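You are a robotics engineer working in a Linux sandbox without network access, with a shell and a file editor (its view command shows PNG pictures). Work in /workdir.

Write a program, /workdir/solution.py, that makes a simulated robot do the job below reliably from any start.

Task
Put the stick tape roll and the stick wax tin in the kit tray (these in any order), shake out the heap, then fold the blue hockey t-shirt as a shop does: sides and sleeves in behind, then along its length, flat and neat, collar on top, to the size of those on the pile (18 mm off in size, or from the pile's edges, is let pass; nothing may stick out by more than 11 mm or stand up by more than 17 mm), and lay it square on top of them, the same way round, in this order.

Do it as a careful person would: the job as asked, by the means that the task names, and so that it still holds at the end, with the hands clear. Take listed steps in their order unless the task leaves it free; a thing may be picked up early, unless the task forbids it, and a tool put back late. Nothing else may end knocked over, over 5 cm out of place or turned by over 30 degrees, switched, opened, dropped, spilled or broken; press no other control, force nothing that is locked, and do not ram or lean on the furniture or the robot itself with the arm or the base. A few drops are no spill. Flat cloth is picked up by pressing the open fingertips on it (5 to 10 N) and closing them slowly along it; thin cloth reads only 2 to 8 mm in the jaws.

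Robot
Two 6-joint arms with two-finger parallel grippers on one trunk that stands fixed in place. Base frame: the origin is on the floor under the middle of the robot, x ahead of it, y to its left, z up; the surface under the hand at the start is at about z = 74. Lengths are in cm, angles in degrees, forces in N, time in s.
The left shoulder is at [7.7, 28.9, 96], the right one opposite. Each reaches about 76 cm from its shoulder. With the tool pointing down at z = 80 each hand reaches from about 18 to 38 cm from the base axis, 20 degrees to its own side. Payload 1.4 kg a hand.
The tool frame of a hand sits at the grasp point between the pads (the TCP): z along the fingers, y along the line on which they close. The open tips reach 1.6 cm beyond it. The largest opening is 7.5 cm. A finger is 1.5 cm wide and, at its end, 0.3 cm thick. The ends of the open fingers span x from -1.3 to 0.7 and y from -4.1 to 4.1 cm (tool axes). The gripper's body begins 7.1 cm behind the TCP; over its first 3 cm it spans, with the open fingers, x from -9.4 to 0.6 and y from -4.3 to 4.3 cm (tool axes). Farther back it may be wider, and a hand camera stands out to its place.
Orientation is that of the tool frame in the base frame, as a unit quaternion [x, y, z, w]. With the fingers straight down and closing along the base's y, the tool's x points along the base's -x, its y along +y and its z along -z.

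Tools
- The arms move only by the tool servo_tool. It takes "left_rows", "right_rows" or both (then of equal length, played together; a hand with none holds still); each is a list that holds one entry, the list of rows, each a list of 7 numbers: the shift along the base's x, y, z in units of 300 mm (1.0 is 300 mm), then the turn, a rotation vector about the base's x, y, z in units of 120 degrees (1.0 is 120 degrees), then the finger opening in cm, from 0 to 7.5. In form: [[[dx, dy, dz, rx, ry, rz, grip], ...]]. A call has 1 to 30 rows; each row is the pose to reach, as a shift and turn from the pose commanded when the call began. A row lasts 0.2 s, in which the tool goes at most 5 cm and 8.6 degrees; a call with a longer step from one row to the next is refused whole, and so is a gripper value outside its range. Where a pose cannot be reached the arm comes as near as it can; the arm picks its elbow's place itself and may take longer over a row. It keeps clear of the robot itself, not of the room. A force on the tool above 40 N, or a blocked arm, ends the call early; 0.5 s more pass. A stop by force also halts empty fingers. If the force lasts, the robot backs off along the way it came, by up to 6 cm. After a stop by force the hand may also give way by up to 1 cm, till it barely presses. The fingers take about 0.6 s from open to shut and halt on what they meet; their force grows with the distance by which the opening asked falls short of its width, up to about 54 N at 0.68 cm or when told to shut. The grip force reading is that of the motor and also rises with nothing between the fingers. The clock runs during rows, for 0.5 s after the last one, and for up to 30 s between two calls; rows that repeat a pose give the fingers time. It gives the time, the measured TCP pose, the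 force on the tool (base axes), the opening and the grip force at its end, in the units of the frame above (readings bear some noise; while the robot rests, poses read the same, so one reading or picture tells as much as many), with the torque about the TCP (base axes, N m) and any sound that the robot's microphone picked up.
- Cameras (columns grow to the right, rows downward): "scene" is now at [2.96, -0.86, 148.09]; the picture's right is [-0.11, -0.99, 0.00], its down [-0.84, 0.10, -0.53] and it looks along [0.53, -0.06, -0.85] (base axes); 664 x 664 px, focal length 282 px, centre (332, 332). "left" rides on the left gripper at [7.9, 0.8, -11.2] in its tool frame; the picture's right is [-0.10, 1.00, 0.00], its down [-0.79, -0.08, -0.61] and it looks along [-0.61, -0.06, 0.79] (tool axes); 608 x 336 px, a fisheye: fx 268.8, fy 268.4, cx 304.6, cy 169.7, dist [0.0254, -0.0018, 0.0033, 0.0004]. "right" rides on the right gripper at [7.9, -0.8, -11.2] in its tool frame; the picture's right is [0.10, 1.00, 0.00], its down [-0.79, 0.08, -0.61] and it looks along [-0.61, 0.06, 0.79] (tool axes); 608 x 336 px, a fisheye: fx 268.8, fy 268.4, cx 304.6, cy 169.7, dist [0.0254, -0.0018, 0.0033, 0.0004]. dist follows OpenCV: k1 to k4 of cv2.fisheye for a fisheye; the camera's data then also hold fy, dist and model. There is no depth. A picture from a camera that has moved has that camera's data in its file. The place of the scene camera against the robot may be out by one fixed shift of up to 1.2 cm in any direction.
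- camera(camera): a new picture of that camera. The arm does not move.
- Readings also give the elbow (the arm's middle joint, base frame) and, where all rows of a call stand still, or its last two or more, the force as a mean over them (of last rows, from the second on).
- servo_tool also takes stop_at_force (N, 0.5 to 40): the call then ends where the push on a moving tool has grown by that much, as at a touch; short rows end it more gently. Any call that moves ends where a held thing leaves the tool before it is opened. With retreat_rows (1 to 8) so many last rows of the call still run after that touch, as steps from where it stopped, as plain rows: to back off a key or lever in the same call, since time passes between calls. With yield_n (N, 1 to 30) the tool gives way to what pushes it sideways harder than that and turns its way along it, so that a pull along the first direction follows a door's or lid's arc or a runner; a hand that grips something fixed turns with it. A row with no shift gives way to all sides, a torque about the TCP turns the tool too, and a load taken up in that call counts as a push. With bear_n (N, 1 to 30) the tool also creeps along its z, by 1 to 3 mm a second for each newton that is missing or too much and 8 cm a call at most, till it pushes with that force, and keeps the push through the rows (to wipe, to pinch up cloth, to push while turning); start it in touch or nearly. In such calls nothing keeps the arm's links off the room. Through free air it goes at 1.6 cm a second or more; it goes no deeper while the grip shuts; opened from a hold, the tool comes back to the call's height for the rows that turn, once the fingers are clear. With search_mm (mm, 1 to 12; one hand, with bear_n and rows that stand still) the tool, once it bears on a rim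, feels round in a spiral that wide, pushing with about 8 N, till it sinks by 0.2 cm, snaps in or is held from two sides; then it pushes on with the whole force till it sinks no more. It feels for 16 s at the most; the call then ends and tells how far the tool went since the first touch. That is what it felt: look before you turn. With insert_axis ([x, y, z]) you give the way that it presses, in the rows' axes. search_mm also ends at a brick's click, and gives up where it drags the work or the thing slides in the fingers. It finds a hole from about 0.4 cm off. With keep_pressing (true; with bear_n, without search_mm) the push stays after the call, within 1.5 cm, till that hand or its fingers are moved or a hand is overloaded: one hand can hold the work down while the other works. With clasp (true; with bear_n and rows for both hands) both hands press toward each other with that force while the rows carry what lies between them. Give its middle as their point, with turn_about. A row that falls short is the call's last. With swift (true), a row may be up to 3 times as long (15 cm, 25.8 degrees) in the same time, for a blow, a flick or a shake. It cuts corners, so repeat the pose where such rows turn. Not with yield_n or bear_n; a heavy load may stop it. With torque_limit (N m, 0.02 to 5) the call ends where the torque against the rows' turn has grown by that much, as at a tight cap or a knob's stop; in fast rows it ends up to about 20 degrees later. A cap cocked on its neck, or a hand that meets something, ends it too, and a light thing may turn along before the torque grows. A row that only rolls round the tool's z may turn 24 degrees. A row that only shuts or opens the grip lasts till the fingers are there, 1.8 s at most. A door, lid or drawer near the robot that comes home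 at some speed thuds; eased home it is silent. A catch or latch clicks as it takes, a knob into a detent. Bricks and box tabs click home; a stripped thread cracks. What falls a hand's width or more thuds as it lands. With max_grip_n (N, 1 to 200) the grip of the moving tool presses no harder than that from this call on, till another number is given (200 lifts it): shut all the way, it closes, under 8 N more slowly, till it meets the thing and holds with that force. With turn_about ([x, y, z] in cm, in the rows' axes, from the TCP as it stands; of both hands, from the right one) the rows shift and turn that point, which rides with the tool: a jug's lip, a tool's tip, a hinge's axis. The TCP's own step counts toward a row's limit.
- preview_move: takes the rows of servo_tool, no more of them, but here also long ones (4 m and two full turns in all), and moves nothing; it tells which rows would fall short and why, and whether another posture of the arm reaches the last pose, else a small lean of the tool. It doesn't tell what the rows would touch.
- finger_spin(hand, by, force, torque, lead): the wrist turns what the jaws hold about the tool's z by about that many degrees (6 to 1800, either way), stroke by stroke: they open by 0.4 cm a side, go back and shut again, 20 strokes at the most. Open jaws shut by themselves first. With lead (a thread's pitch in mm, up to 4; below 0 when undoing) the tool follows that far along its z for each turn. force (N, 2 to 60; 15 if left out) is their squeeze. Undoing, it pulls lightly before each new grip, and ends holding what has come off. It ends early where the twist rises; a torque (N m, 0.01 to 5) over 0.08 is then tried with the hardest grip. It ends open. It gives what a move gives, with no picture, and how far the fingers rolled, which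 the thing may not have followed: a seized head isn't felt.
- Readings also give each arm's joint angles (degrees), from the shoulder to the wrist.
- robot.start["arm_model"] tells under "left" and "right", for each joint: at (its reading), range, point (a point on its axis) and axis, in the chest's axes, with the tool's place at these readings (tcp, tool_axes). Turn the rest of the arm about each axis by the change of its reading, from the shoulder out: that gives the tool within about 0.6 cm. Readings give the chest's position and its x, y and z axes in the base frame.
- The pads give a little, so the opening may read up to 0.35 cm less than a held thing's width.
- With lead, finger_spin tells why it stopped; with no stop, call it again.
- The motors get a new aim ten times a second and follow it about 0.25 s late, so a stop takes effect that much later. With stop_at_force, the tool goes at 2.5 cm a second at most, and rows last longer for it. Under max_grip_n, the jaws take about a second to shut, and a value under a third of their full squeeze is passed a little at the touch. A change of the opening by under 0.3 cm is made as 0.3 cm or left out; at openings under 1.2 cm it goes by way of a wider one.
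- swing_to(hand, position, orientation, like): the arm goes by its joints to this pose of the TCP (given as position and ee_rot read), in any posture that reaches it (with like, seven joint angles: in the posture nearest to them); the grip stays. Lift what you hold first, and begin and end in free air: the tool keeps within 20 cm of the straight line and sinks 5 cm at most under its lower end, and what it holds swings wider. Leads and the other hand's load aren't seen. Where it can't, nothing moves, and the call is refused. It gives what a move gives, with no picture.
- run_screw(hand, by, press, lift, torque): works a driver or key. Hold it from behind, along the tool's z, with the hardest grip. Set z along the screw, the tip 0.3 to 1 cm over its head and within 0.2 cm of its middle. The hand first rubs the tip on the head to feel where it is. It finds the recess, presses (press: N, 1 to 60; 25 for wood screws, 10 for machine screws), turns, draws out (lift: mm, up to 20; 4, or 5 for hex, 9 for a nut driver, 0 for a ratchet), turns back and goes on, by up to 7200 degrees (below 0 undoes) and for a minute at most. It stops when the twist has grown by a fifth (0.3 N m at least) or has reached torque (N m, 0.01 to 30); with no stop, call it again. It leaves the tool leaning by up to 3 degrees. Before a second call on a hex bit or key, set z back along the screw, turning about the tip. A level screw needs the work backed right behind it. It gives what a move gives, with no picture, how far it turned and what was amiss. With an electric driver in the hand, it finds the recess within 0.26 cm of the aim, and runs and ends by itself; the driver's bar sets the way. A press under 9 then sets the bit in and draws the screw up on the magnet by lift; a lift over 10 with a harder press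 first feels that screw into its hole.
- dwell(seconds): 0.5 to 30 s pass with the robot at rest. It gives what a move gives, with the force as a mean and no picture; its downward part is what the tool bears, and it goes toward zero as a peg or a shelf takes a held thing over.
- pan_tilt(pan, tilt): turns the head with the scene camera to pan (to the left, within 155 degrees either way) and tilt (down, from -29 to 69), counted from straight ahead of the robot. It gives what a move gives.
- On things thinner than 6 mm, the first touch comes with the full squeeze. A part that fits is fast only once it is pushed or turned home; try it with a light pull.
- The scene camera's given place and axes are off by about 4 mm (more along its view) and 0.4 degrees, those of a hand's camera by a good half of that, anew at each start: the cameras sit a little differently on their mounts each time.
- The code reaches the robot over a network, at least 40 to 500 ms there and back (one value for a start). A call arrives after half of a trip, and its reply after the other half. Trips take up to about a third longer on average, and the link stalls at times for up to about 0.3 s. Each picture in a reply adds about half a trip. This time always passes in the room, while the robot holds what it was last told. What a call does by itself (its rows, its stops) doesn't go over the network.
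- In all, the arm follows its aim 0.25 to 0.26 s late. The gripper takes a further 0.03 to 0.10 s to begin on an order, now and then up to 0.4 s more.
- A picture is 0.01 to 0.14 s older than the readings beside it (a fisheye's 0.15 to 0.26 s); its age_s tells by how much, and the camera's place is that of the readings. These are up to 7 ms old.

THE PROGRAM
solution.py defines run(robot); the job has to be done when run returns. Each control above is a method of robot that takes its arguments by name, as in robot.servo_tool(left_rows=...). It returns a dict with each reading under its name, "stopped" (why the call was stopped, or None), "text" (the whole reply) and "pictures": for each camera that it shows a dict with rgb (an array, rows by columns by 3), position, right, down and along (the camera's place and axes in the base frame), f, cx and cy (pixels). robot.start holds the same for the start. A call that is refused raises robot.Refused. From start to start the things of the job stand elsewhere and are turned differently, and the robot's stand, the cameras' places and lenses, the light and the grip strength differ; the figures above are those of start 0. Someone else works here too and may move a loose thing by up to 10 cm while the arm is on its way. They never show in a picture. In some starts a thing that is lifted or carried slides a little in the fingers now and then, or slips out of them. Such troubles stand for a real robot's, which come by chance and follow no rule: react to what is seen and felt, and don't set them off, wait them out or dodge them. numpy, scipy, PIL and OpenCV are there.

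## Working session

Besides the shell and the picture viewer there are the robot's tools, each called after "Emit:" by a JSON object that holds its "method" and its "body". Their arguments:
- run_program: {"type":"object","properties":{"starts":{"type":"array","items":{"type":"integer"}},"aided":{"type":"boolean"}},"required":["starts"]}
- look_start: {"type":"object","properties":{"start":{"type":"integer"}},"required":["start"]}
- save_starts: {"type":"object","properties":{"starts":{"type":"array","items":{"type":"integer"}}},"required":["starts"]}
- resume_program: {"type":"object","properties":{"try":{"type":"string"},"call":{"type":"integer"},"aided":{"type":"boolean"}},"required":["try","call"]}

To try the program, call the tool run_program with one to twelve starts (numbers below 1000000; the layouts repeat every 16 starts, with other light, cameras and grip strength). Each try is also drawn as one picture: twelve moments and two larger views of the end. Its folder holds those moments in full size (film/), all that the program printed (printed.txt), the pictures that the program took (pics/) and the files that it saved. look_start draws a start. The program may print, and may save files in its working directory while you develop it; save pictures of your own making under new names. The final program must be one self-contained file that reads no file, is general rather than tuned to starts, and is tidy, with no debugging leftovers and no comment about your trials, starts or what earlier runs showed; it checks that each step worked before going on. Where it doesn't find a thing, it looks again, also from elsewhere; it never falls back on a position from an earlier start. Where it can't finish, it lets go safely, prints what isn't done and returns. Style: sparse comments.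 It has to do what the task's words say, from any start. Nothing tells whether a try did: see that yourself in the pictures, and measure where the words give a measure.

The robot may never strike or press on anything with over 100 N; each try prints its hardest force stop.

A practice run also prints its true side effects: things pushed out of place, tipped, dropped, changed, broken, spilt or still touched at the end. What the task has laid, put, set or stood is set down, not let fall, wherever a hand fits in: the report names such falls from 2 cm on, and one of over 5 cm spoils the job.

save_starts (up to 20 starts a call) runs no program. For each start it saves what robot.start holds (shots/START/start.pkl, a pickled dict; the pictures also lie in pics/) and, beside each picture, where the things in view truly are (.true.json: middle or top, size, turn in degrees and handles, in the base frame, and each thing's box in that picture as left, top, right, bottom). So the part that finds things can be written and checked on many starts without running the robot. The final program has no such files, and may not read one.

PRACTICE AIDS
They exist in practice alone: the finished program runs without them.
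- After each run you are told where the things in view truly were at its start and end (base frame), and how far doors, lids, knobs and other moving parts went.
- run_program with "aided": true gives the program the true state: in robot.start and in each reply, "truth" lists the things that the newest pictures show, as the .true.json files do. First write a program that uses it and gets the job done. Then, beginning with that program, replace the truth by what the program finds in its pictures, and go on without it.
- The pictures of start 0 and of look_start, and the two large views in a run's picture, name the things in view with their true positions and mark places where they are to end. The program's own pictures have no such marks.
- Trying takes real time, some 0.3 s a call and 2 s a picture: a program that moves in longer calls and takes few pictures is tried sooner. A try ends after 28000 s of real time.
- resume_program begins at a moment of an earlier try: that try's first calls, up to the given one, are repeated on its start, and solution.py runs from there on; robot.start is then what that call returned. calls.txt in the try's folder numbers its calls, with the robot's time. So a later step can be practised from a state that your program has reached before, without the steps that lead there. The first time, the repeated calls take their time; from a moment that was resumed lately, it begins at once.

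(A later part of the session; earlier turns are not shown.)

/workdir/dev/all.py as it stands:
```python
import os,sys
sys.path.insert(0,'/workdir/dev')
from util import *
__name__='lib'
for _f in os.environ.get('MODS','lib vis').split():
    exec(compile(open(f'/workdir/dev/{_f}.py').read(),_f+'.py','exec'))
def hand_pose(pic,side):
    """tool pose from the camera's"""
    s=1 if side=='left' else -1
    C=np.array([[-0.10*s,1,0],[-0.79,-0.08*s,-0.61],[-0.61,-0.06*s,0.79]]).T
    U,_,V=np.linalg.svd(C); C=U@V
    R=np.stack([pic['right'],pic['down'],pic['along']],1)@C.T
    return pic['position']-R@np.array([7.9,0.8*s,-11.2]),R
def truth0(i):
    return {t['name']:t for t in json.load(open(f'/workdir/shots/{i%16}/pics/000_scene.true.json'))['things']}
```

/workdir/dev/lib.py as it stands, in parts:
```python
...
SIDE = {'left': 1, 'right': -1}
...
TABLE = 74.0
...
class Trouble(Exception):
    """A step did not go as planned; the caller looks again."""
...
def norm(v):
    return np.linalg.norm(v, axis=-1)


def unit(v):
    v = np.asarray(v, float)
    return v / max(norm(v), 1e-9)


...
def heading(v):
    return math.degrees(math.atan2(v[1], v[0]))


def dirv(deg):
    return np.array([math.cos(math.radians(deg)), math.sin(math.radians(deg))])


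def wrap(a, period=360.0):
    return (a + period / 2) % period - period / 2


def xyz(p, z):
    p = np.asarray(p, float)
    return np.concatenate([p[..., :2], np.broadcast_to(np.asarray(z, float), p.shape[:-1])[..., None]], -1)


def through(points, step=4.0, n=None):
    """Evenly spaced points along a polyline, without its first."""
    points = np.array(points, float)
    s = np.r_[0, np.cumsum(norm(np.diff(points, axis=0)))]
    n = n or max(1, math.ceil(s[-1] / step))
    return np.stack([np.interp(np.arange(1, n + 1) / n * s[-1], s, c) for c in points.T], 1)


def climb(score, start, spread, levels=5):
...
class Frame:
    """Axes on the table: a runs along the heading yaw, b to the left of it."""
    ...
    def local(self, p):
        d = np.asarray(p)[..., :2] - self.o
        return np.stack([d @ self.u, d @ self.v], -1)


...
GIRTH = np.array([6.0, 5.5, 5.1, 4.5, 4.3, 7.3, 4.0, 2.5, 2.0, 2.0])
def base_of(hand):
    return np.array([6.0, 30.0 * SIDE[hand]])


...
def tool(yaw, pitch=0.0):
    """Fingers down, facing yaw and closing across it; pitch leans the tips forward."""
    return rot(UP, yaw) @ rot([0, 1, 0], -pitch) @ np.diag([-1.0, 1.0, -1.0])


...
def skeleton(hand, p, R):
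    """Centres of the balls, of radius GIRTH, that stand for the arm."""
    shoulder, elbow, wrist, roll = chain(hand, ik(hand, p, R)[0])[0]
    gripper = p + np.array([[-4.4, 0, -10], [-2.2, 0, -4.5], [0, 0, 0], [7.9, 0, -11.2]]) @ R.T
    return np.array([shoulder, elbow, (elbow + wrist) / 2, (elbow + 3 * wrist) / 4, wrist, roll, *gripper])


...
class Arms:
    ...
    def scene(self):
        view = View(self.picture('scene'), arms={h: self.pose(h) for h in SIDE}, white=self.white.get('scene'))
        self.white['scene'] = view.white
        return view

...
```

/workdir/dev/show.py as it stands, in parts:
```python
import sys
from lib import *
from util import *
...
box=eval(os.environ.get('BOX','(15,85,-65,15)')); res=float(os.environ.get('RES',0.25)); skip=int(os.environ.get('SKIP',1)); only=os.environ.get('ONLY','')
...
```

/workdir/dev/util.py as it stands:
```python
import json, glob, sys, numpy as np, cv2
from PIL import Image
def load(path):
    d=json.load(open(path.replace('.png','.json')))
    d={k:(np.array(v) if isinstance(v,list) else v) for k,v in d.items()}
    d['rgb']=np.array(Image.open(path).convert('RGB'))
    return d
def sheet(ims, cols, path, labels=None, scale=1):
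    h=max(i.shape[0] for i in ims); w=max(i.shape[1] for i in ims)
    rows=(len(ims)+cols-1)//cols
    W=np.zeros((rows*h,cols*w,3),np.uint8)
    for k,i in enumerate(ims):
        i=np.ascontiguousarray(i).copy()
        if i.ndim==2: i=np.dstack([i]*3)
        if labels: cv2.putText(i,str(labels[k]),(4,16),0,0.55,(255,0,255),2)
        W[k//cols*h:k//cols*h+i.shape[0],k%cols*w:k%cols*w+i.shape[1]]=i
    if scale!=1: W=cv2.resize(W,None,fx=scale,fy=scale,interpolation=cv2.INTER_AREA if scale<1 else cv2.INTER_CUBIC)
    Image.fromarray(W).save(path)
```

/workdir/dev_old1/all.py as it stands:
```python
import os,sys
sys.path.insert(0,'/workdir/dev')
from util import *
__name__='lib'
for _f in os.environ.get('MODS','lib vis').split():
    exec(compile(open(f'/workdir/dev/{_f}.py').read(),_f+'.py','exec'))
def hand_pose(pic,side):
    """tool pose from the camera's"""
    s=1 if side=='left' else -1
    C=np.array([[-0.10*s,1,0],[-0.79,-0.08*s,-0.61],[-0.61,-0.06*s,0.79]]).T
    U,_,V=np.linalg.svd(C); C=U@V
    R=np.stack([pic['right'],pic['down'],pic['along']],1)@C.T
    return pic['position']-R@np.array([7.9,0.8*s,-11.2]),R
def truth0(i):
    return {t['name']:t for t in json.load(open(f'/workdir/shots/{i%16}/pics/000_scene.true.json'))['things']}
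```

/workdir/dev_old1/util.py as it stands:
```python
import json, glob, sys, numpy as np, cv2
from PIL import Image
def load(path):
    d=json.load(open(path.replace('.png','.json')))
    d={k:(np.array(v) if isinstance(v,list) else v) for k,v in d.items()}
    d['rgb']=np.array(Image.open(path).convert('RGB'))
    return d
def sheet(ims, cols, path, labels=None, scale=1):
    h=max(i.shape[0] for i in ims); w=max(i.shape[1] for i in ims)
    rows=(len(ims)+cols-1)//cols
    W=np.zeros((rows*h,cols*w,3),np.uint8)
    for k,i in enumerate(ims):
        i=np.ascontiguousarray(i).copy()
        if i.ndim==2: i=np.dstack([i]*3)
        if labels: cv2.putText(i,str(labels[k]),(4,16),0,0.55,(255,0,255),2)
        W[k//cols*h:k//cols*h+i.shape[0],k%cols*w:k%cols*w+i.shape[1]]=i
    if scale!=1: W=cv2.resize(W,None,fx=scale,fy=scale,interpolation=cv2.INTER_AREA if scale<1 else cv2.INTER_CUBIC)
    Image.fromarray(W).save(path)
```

```bash
cd /workdir; cat > dev/vis.py <<'E'


# ---------------------------------------------------------------- seeing

RES = 0.25
BOX = (8.0, 100.0, -110.0, 60.0)
GRID = np.stack(np.broadcast_arrays(np.arange(BOX[1], BOX[0], -RES)[:, None], np.arange(BOX[3], BOX[2], -RES)[None, :]), -1)
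RING = np.array([dirv(a) for a in range(0, 360, 15)])
FINGER = ((1.7, (-1.4, 0.6), (-0.25, 0.5)), (-4.5, (-5.5, 0.7), (-0.3, 2.2)), (-7.1, (-7.0, 0.7), (-0.3, 2.2)))


def to_cell(p):
    p = np.asarray(p, float)
    return np.stack([(BOX[3] - p[..., 1]) / RES, (BOX[1] - p[..., 0]) / RES], -1)


def to_base(c):
    c = np.asarray(c, float)
    return np.stack([BOX[1] - c[..., 1] * RES, BOX[3] - c[..., 0] * RES], -1)


def sample(img, uv, border=0):
    uv = np.asarray(uv, np.float32)
    flat = uv.reshape(-1, uv.shape[-2], 2)
    out = cv2.remap(img.astype(np.float32), flat[..., 0].copy(), flat[..., 1].copy(), cv2.INTER_LINEAR, borderValue=border)
    return out.reshape(uv.shape[:-1] + img.shape[2:])


def disc(r):
    return cv2.getStructuringElement(cv2.MORPH_ELLIPSE, (2 * r + 1, 2 * r + 1))


def grown(mask, r):
    return (cv2.dilate if r > 0 else cv2.erode)(mask.astype(np.uint8), disc(abs(r))) > 0


def closed(mask, r):
    return grown(grown(mask, r), -r)


def opened(mask, r):
    return grown(grown(mask, -r), r)


def blobs(mask):
    n, labels, stats, _ = cv2.connectedComponentsWithStats(mask.astype(np.uint8))
    return [labels == i for i in sorted(range(1, n), key=lambda i: -stats[i, 4])[:12]]


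def contours(mask):
    return cv2.findContours(mask.astype(np.uint8), cv2.RETR_EXTERNAL, cv2.CHAIN_APPROX_NONE)[0]


def filled(mask):
    return cv2.drawContours(np.zeros(mask.shape, np.uint8), contours(mask), -1, 1, -1) > 0


def area(mask):
    return float(mask.sum()) * RES ** 2


def outside_by(mask):
    """Distance of each cell from the mask's outline in cm, below 0 within it."""
    far = [cv2.distanceTransform(m.astype(np.uint8), cv2.DIST_L2, 5) for m in (~mask, mask)]
    return (far[0] - far[1] + mask - 0.5) * RES


class View:
    """A picture, its colours taken relative to the table's and sorted into the things of the job."""

    def __init__(self, pic, arms=None, fingers=None, white=None):
        self.pic = pic
        img = cv2.GaussianBlur(pic['rgb'].astype(np.float32), (0, 0), 0.7)
        hidden = self.behind_fingers(*fingers) if fingers else self.behind_arms(arms or {})
        top = sample(img * ~hidden[..., None], self.pixel(xyz(GRID[60:280:4, ::4], TABLE))).reshape(-1, 3)
        pale = top[(top.min(1) > 0.62 * top.max(1)) & (top.max(1) > 70)]
        if len(pale) > 60:
            white = np.median(pale[pale.sum(1) >= np.percentile(pale.sum(1), 40)], axis=0)
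        self.white = np.full(3, 180.0) if white is None else white
        self.colour = img / self.white.astype(np.float32)
        r, g, b = np.moveaxis(self.colour, -1, 0)
        hi, lo = self.colour.max(-1), self.colour.min(-1)
        self.masks = {
            'blue': (b > 1.5 * r + 0.02) & (b > 1.27 * g),
            'teal': (g > 1.08 * r + 0.06) & (b < 1.2 * g) & (b > 0.7 * g) & ~hidden,
            'yellow': (b < 0.55 * g) & (g > 0.62 * r) & (r > 0.45),
            'red': (r > 1.7 * g + 0.03) & (r > 1.7 * b),
            'dark': (hi < 0.45) & (b < 1.35 * r + 0.02) & (r < 1.7 * g + 0.03) & ~hidden,
            'pale': (lo > 0.55) & (lo > 0.78 * hi) & ~hidden,
            'seen': ~hidden}

    def pixel(self, P):
        pic = self.pic
        x, y, z = ((np.asarray(P, float) - pic['position']) @ pic[axis] for axis in ('right', 'down', 'along'))
        scale = 1 / np.maximum(z, 1.0)
        if pic.get('model') == 'fisheye':
            r = np.maximum(np.hypot(x, y), 1e-9)
            t = np.arctan2(r, z)
            scale = t * (1 + sum(k * t ** (2 * i + 2) for i, k in enumerate(pic['dist']))) / r
        return np.stack([pic['cx'] + pic['f'] * x * scale, pic['cy'] + pic.get('fy', pic['f']) * y * scale], -1) - 0.5

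    def covered(self, corners):
        out = np.zeros(self.pic['rgb'].shape[:2], np.uint8)
        return cv2.fillConvexPoly(out, cv2.convexHull(np.round(self.pixel(corners)).astype(np.int32)), 1) > 0

    def behind_arms(self, arms):
        out = np.zeros(self.pic['rgb'].shape[:2], bool)
        for hand, pose in arms.items():
            balls = []
            for centre, r in zip(skeleton(hand, *pose), GIRTH + 1.0):
                across = unit(np.cross(centre - self.pic['position'], self.pic['down']))
                balls.append(centre + r * RING @ [across, unit(np.cross(centre - self.pic['position'], across))])
            for i, j in ((0, 1), (1, 4), (4, 5), (5, 6), (6, 8), (6, 9)):
                out |= self.covered(np.concatenate([balls[i], balls[j]]))
        return out

    def behind_fingers(self, p, R, opening):
        body = [(x, y, z) for x, z in ((-9.4, -6.8), (0.8, -6.8), (0.8, -12.0)) for y in np.linspace(-5, 5, 7)]
        out = self.covered(p + np.array(body) @ R.T)
        for s in (-1, 1):
            finger = [(x, s * (opening / 2 + t), z) for z, xs, ts in FINGER for x in xs for t in ts]
            out |= self.covered(p + np.array(finger) @ R.T)
        v, u = np.indices(out.shape)
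        return out | (np.hypot(u - self.pic['cx'], v - self.pic['cy']) > 1.08 * self.pic['f'])

    def plan(self, name, z=TABLE):
        """A mask seen from above, for things at the height z."""
        return sample(self.masks[name], self.pixel(xyz(GRID, z))) > 0.5

    def cloth(self, height=0.6):
        parts = blobs(opened(self.plan('blue', TABLE + height), 1))
        if not parts or area(parts[0]) < 30:
            raise Trouble('the blue t-shirt is not in view')
        return filled(parts[0])

    def fit_solid(self, inside, shape, start, spread):
        """Moves a convex solid, shape(parameters) -> corners, till its silhouette covers the inside pixels best."""
        gain = inside.astype(np.float32) - (self.masks['pale'] & ~inside)

        def silhouette(q):
            return cv2.convexHull(self.pixel(shape(q)).astype(np.float32))[:, 0]

        def score(q):
            hull = silhouette(q)
            lo = np.clip(np.floor(hull.min(0)).astype(int) - 1, 0, gain.shape[::-1])
            hi = np.clip(np.ceil(hull.max(0)).astype(int) + 2, 0, gain.shape[::-1])
            if min(hi - lo) < 2:
                return -1e9
            m = np.zeros((hi - lo)[::-1] * 3, np.uint8)
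            cv2.fillConvexPoly(m, np.round(((hull - lo) * 3 + 1) * 16).astype(np.int32), 255, shift=4)
            m = cv2.resize(m, None, fx=1 / 3, fy=1 / 3, interpolation=cv2.INTER_AREA)
            return float((m * gain[lo[1]:hi[1], lo[0]:hi[0]]).sum()) / 255

        q, best = climb(score, start, spread)
        return q, best / max(cv2.contourArea(silhouette(q)), 1.0)


ROUND = {'tape roll': ('dark', 5.7), 'wax tin': ('teal', 5.0)}
ROUND_TOP = TABLE + 2.5
TRAY = (18.0, 13.0)
PILE = (23.4, 20.4)
PILE_TOP = 4.1


def box_corners(F, size, heights):
    return np.array([F(a * size[0] / 2, b * size[1] / 2, h) for a in (-1, 1) for b in (-1, 1) for h in heights])


def distance_to_box(F, size, p):
    return norm(np.maximum(np.abs(F.local(p)) - np.array(size) / 2, 0))


def find_round(view, name, edge, near=None):
    colour, size = ROUND[name]
    heights = (ROUND_TOP - 0.8 if colour == 'teal' else TABLE, ROUND_TOP)
    mask = view.plan(colour, ROUND_TOP - 0.6) & (GRID[..., 0] > edge + 0.5)
    if near is not None:
        mask &= norm(GRID - near) < 18

    def solid(q, extra=0.0):
        return np.concatenate([xyz(q + RING * (size / 2 + extra), z) for z in heights])

    found = []
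    for m in blobs(opened(filled(closed(mask, 4)), 2)):
        if 0.3 < area(m) / (math.pi * size ** 2 / 4) < 4:
            inside = filled(closed(view.masks[colour] & view.covered(solid(GRID[m].mean(0), 3.0)), 3))
            q, cover = view.fit_solid(inside, solid, GRID[m].mean(0), (0.5, 0.5))
            around = inside[view.covered(solid(q, 2.0)) & ~view.covered(solid(q, 0.8))]
            found.append((cover - around.sum() / max(len(around), 1), tuple(q)))
    return np.array(max(found)[1]) if found and max(found)[0] > 0.45 else None


def find_tray(view, edge, near=None):
    mask = view.plan('yellow', TABLE + 2) & (GRID[..., 0] > edge)
    mask &= GRID[..., 1] < 45 if near is None else norm(GRID - near.o) < 24
    parts = [m for m in blobs(mask) if area(m) > 4]
    if sum(map(area, parts)) < 50:
        return None
    c = np.concatenate([GRID[m] for m in parts if norm(GRID[m].mean(0) - GRID[parts[0]].mean(0)) < 16]).mean(0)
    starts = [(*c, a) for a in range(0, 180, 30)] if near is None else [(*near.o, near.yaw), (*c, near.yaw)]
    fits = [view.fit_solid(view.masks['yellow'], lambda q: box_corners(Frame(q, q[2]), TRAY, (0, 3.5)), s, (1.5, 1.5, 8))
            for s in starts]
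    q = max(fits, key=lambda f: f[1])[0]
    return Frame(q, q[2])


def find_pile(view):
    """The middle of the top t-shirt, heading toward its collar: the print is widest at that end."""
    parts = blobs(opened(view.plan('red', TABLE + PILE_TOP), 2))
    if not parts or area(filled(parts[0])) < 300:
        return None
    top = filled(parts[0])
    corners = cv2.boxPoints(cv2.minAreaRect(GRID[top].astype(np.float32)))
    axes = [Frame(GRID[top].mean(0), heading(corners[1] - corners[0]) + k) for k in (0, 90, 180, 270)]
    motif = GRID[grown(top, -6) & ~view.plan('red', TABLE + PILE_TOP)]
    if len(motif) < 50:
        return None

    def widening(F):
        a, b = F.local(motif).T
        return np.corrcoef(a, np.abs(b - b.mean()))[0, 1] + a.mean() / 5

    F = max(axes, key=widening)
    inside = filled(view.masks['red'] & view.covered(box_corners(F, (30, 30), (0, PILE_TOP))))
    q, _ = view.fit_solid(inside, lambda q: box_corners(Frame(q, q[2]), PILE, (PILE_TOP - 1.5, PILE_TOP - 0.4)),
                          (*F.o, F.yaw), (0.6, 0.6, 3))
    return Frame(q, wrap(q[2]))


def find_edge(view):
    """x of the table's front edge."""
    top = (view.plan('pale') | view.plan('blue'))[:, np.abs(GRID[0, :, 1] + 7) < 20].mean(1)
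    return float(GRID[np.argmax((top < 0.3) & (GRID[:, 0, 0] < 40)), 0, 0]) + 1.0


HALF_SHIRT = np.array([(0, 18.25), (29.3, 18.2), (28, 21.8), (38.6, 27.4), (45.2, 14.8), (49.7, 5.7)])
SHIRT = np.concatenate([HALF_SHIRT, [(48.4, 0)], HALF_SHIRT[::-1] * [1, -1]])
MIDDLE = 24.8


def drawn(polygon):
    cells = np.round(to_cell(polygon) * 16).astype(np.int32)
    return cv2.fillPoly(np.zeros(GRID.shape[:2], np.uint8), [cells], 1, shift=4) > 0


def fit_open_shirt(mask):
    """The frame at the middle of the hem, heading toward the collar, and the outlines' mean distance."""
    field, centre = outside_by(mask), GRID[mask].mean(0)
    rim = through([*SHIRT, SHIRT[0]], 1.0) - [MIDDLE, 0]

    def score(q):
        return -np.abs(sample(field, to_cell(Frame(q, q[2])(*rim.T)), 9)).mean()

    q, best = climb(score, max(((*centre, a) for a in range(-180, 180, 10)), key=score), (1, 1, 4))
    return Frame(Frame(q, q[2])(-MIDDLE, 0), q[2]), -best


def print_area(view, mask, height=0.6):
    return area(grown(mask, -3) & ~view.plan('blue', TABLE + height) & view.plan('seen', TABLE + height))


def oblong(points, yaw):
    """The frame at the middle of the near end, the length, and the two sides' offsets at nine stations."""
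    for _ in range(3):
        F = Frame(points.mean(0), yaw)
        a, b = F.local(points).T
        lo, hi = np.percentile(a, [1, 99])
        stations = lo + (hi - lo) * np.linspace(0.1, 0.9, 9)
        sides = np.array([np.percentile(b[np.argsort(np.abs(a - t))[:300]], [0, 100]) for t in stations])
        slope, mid = np.polyfit(stations, sides.mean(1), 1)
        yaw += math.degrees(math.atan(slope))
    lanes = mid + np.linspace(-0.4, 0.4, 9) * np.median(np.diff(sides))
    lo, hi = np.median([np.percentile(a[np.argsort(np.abs(b - t))[:400]], [0, 100]) for t in lanes], 0)
    return Frame(F(lo, mid), yaw), hi - lo, sides - mid


def shift_of_outline(view, mask, at, guess, height):
    """How far the hand's camera sees the cloth's outline near at from where the mask has it, and the misfit."""
    blue = view.plan('blue', TABLE + height)
    rim = GRID[blue & ~grown(blue, -1) & grown(view.plan('seen', TABLE + height), -2) & grown(opened(~blue, 3), 2)]
    rim = rim[norm(rim - at - guess) < 13]
    if len(rim) < 20:
        return guess, 9.0
    field, weight = outside_by(mask), np.exp(-norm(rim - at - guess) ** 2 / 60)

    def misfit(q):
        moved = Frame(at, q[2])(*((rim - at - q[:2]) * (1 + q[3])).T)
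        return float(np.minimum(np.abs(sample(field, to_cell(moved), 9) + RES / 2), 1.5) @ weight / weight.sum())

    def score(q):
        return -misfit(q) - 0.01 * norm(q[:2] - guess) ** 2 - 0.003 * q[2] ** 2 - 10 * q[3] ** 2

    q, _ = max((climb(score, (*(guess + d), 0, 0), (0.5, 0.5, 2, 0.03), 4) for d in (0, *RING[::4] * 1.6)), key=lambda f: f[1])
    return q[:2], misfit(q)
E
sed -i "s/'lib vis'/'lib vis dbg'/" dev/all.py
cat >> dev/all.py <<'E'
def plan_view(pic, z=TABLE, box=(10, 100, -105, 55), res=0.2):
    xs = np.arange(box[1], box[0], -res); ys = np.arange(box[3], box[2], -res)
    P = np.stack(np.broadcast_arrays(xs[:, None], ys[None, :], np.float64(z)), -1)
    V=View.__new__(View); V.pic=pic
    uv = V.pixel(P).astype(np.float32)
    return cv2.remap(pic['rgb'], uv[..., 0], uv[..., 1], cv2.INTER_CUBIC)
np.set_printoptions(precision=1,suppress=True,linewidth=180)
PARK={h:(xyz(base_of(h)+28*dirv(80*s),96),tool(80*s)) for h,s in SIDE.items()}
def parked(i): return load(sorted(glob.glob(f'/workdir/runs/00[45]_start{i%16}/pics/*scene.png'))[-1])
E
sed -i "s/^from lib import \*/exec(open('\/workdir\/dev\/all.py').read())/" dev/show.py
cat > dev/t_vis.py <<'E'
exec(open('/workdir/dev/all.py').read())
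TP={0:(48.9,-53.5,-5),1:(45.4,-72.9,27),2:(44.4,-66.2,17),3:(50.2,-67.1,5),4:(43.6,-63.6,17),6:(53,-64.3,5),10:(43.6,-71.1,-24),11:(40.8,-61,0),12:(48.1,-62.2,24),13:(57.1,-64.2,-21),15:(38.1,-81.1,12)}
for i in range(16):
    V=View(parked(i),arms=PARK); T=truth0(i); e=find_edge(V); P=find_pile(V); m=V.cloth(0.4); F,r=fit_open_shirt(m); tr=find_tray(V,e)
    oc=np.array(T['blue hockey t-shirt'].get('own_corners',np.zeros((4,3))))
    print(i,'E',e,*[None if (p:=find_round(V,n,e)) is None else p-T['stick '+n]['centre'][:2] for n in ROUND],'tray',tr.o,round(tr.yaw),'pile',P.o,round(P.yaw,1),np.r_[P.o,P.yaw]-TP[i] if i in TP else '','shirt',F.o,round(F.yaw,1),round(r,2),F.o-oc[:2,:2].mean(0) if r<1 else '',round(print_area(V,m,0.4)))
E
python3 dev/t_vis.py
```

```text
0 E 29.0 [ 1.  -0.6] [ 1.  -0.8] tray [61.3  3.1] 13 pile [ 48.8 -54.2] -6.1 [-0.1 -0.7 -1.1] shirt [ 23.8 -13.6] -9.5 14.24  0
1 E 24.0 [0.4 0.5] [0.5 0.5] tray [61.5 11.3] 28 pile [ 46.2 -72.2] 26.2 [ 0.8  0.7 -0.8] shirt [ 27.1 -28.6] 0.0 0.24 [0.7 0.4] 0
2 E 19.25 [-0.3  0.5] [-0.3  0.5] tray [46.2 19.6] -18 pile [ 43.4 -65.3] 16.7 [-1.   0.9 -0.3] shirt [ 22.6 -17.7] 0.0 0.23 [-0.2  0.7] 0
3 E 23.75 [ 0.4 -0.8] [ 0.4 -0.9] tray [60.2 15.4] 32 pile [ 49.1 -68. ] 2.3 [-1.1 -0.9 -2.7] shirt [ 28.5 -22.8] -1.2 0.21 [ 0.1 -1. ] 0
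4 E 23.5 [0.3 1.1] [0.1 1.2] tray [53.9 18. ] -14 pile [ 42.3 -61.7] 15.4 [-1.3  1.9 -1.6] shirt [ 25.9 -17.1] -2.0 0.27 [-0.3  1.6] 0
5 E 29.25 [1.3 0.5] [1.2 0.6] tray [70.3  4. ] -30 pile [ 56.7 -68.8] -3.6  shirt [ 70.4 -15.3] -155.0 14.04  0
6 E 28.25 [0.3 0.9] [0.4 0.8] tray [64.7 15. ] 10 pile [ 52.6 -62.9] 2.5 [-0.4  1.4 -2.5] shirt [26.7 -6.9] -30.0 13.73  0
7 E 24.5 [1.  1.3] [1.1 1.3] tray [58.1 26.6] -30 pile [ 58.6 -61. ] -20.3  shirt [ 26.8 -11.5] -2.2 0.22 [1.2 0.9] 0
8 E 28.0 [-0.   0.9] [-0.1  1. ] tray [62.6 13.6] -39 pile [ 60.4 -55.9] -22.0  shirt [ 22.5 -17.5] 2.2 13.91  0
9 E 23.5 [-0.1  0.9] [0.  0.9] tray [59.9 26.3] -22 pile [ 52.5 -63.8] -3.5  shirt [ 25.9 -15.1] -3.8 0.2 [0.1 0.6] 0
10 E 23.25 [0.  0.2] [-0.1 -0.1] tray [50.  2.] -5 pile [ 42.3 -70.7] -25.8 [-1.3  0.4 -1.8] shirt [45.7  3.1] -96.0 13.92  0
11 E 23.5 [ 0.2 -0.1] [ 0.  -0.1] tray [56.5 17.4] -17 pile [ 40.  -61.1] -3.0 [-0.8 -0.1 -3. ] shirt [ 25.3 -21.3] -1.5 0.24 [ 0.1 -0.2] 0
12 E 23.0 [-0.5 -0.2] [-0.5 -0.1] tray [48.6 12.4] 4 pile [ 47.4 -62.5] 22.3 [-0.7 -0.3 -1.7] shirt [ 25.9 -16.7] -2.0 0.2 [-0.4 -0.2] 0
13 E 27.75 [ 0.  -0.2] [-0.2 -0.1] tray [66.8 11.3] 27 pile [ 55.2 -63.2] -22.2 [-1.9  1.  -1.2] shirt [ 25.2 -28.1] 25.8 13.78  0
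14 E 28.25 [0.2 0.8] [0.2 0.8] tray [61.6  7.8] -14 pile [ 47. -74.] -4.7  shirt [ 62.  -44.6] 125.8 13.78  0
15 E 19.0 [-0.7  0.4] [-0.7  0.5] tray [44.2 10.8] 4 pile [ 36.5 -80.5] 10.7 [-1.6  0.6 -1.3] shirt [ 18.9 -32. ] -2.2 0.26 [-0.8  0.6] 0
```

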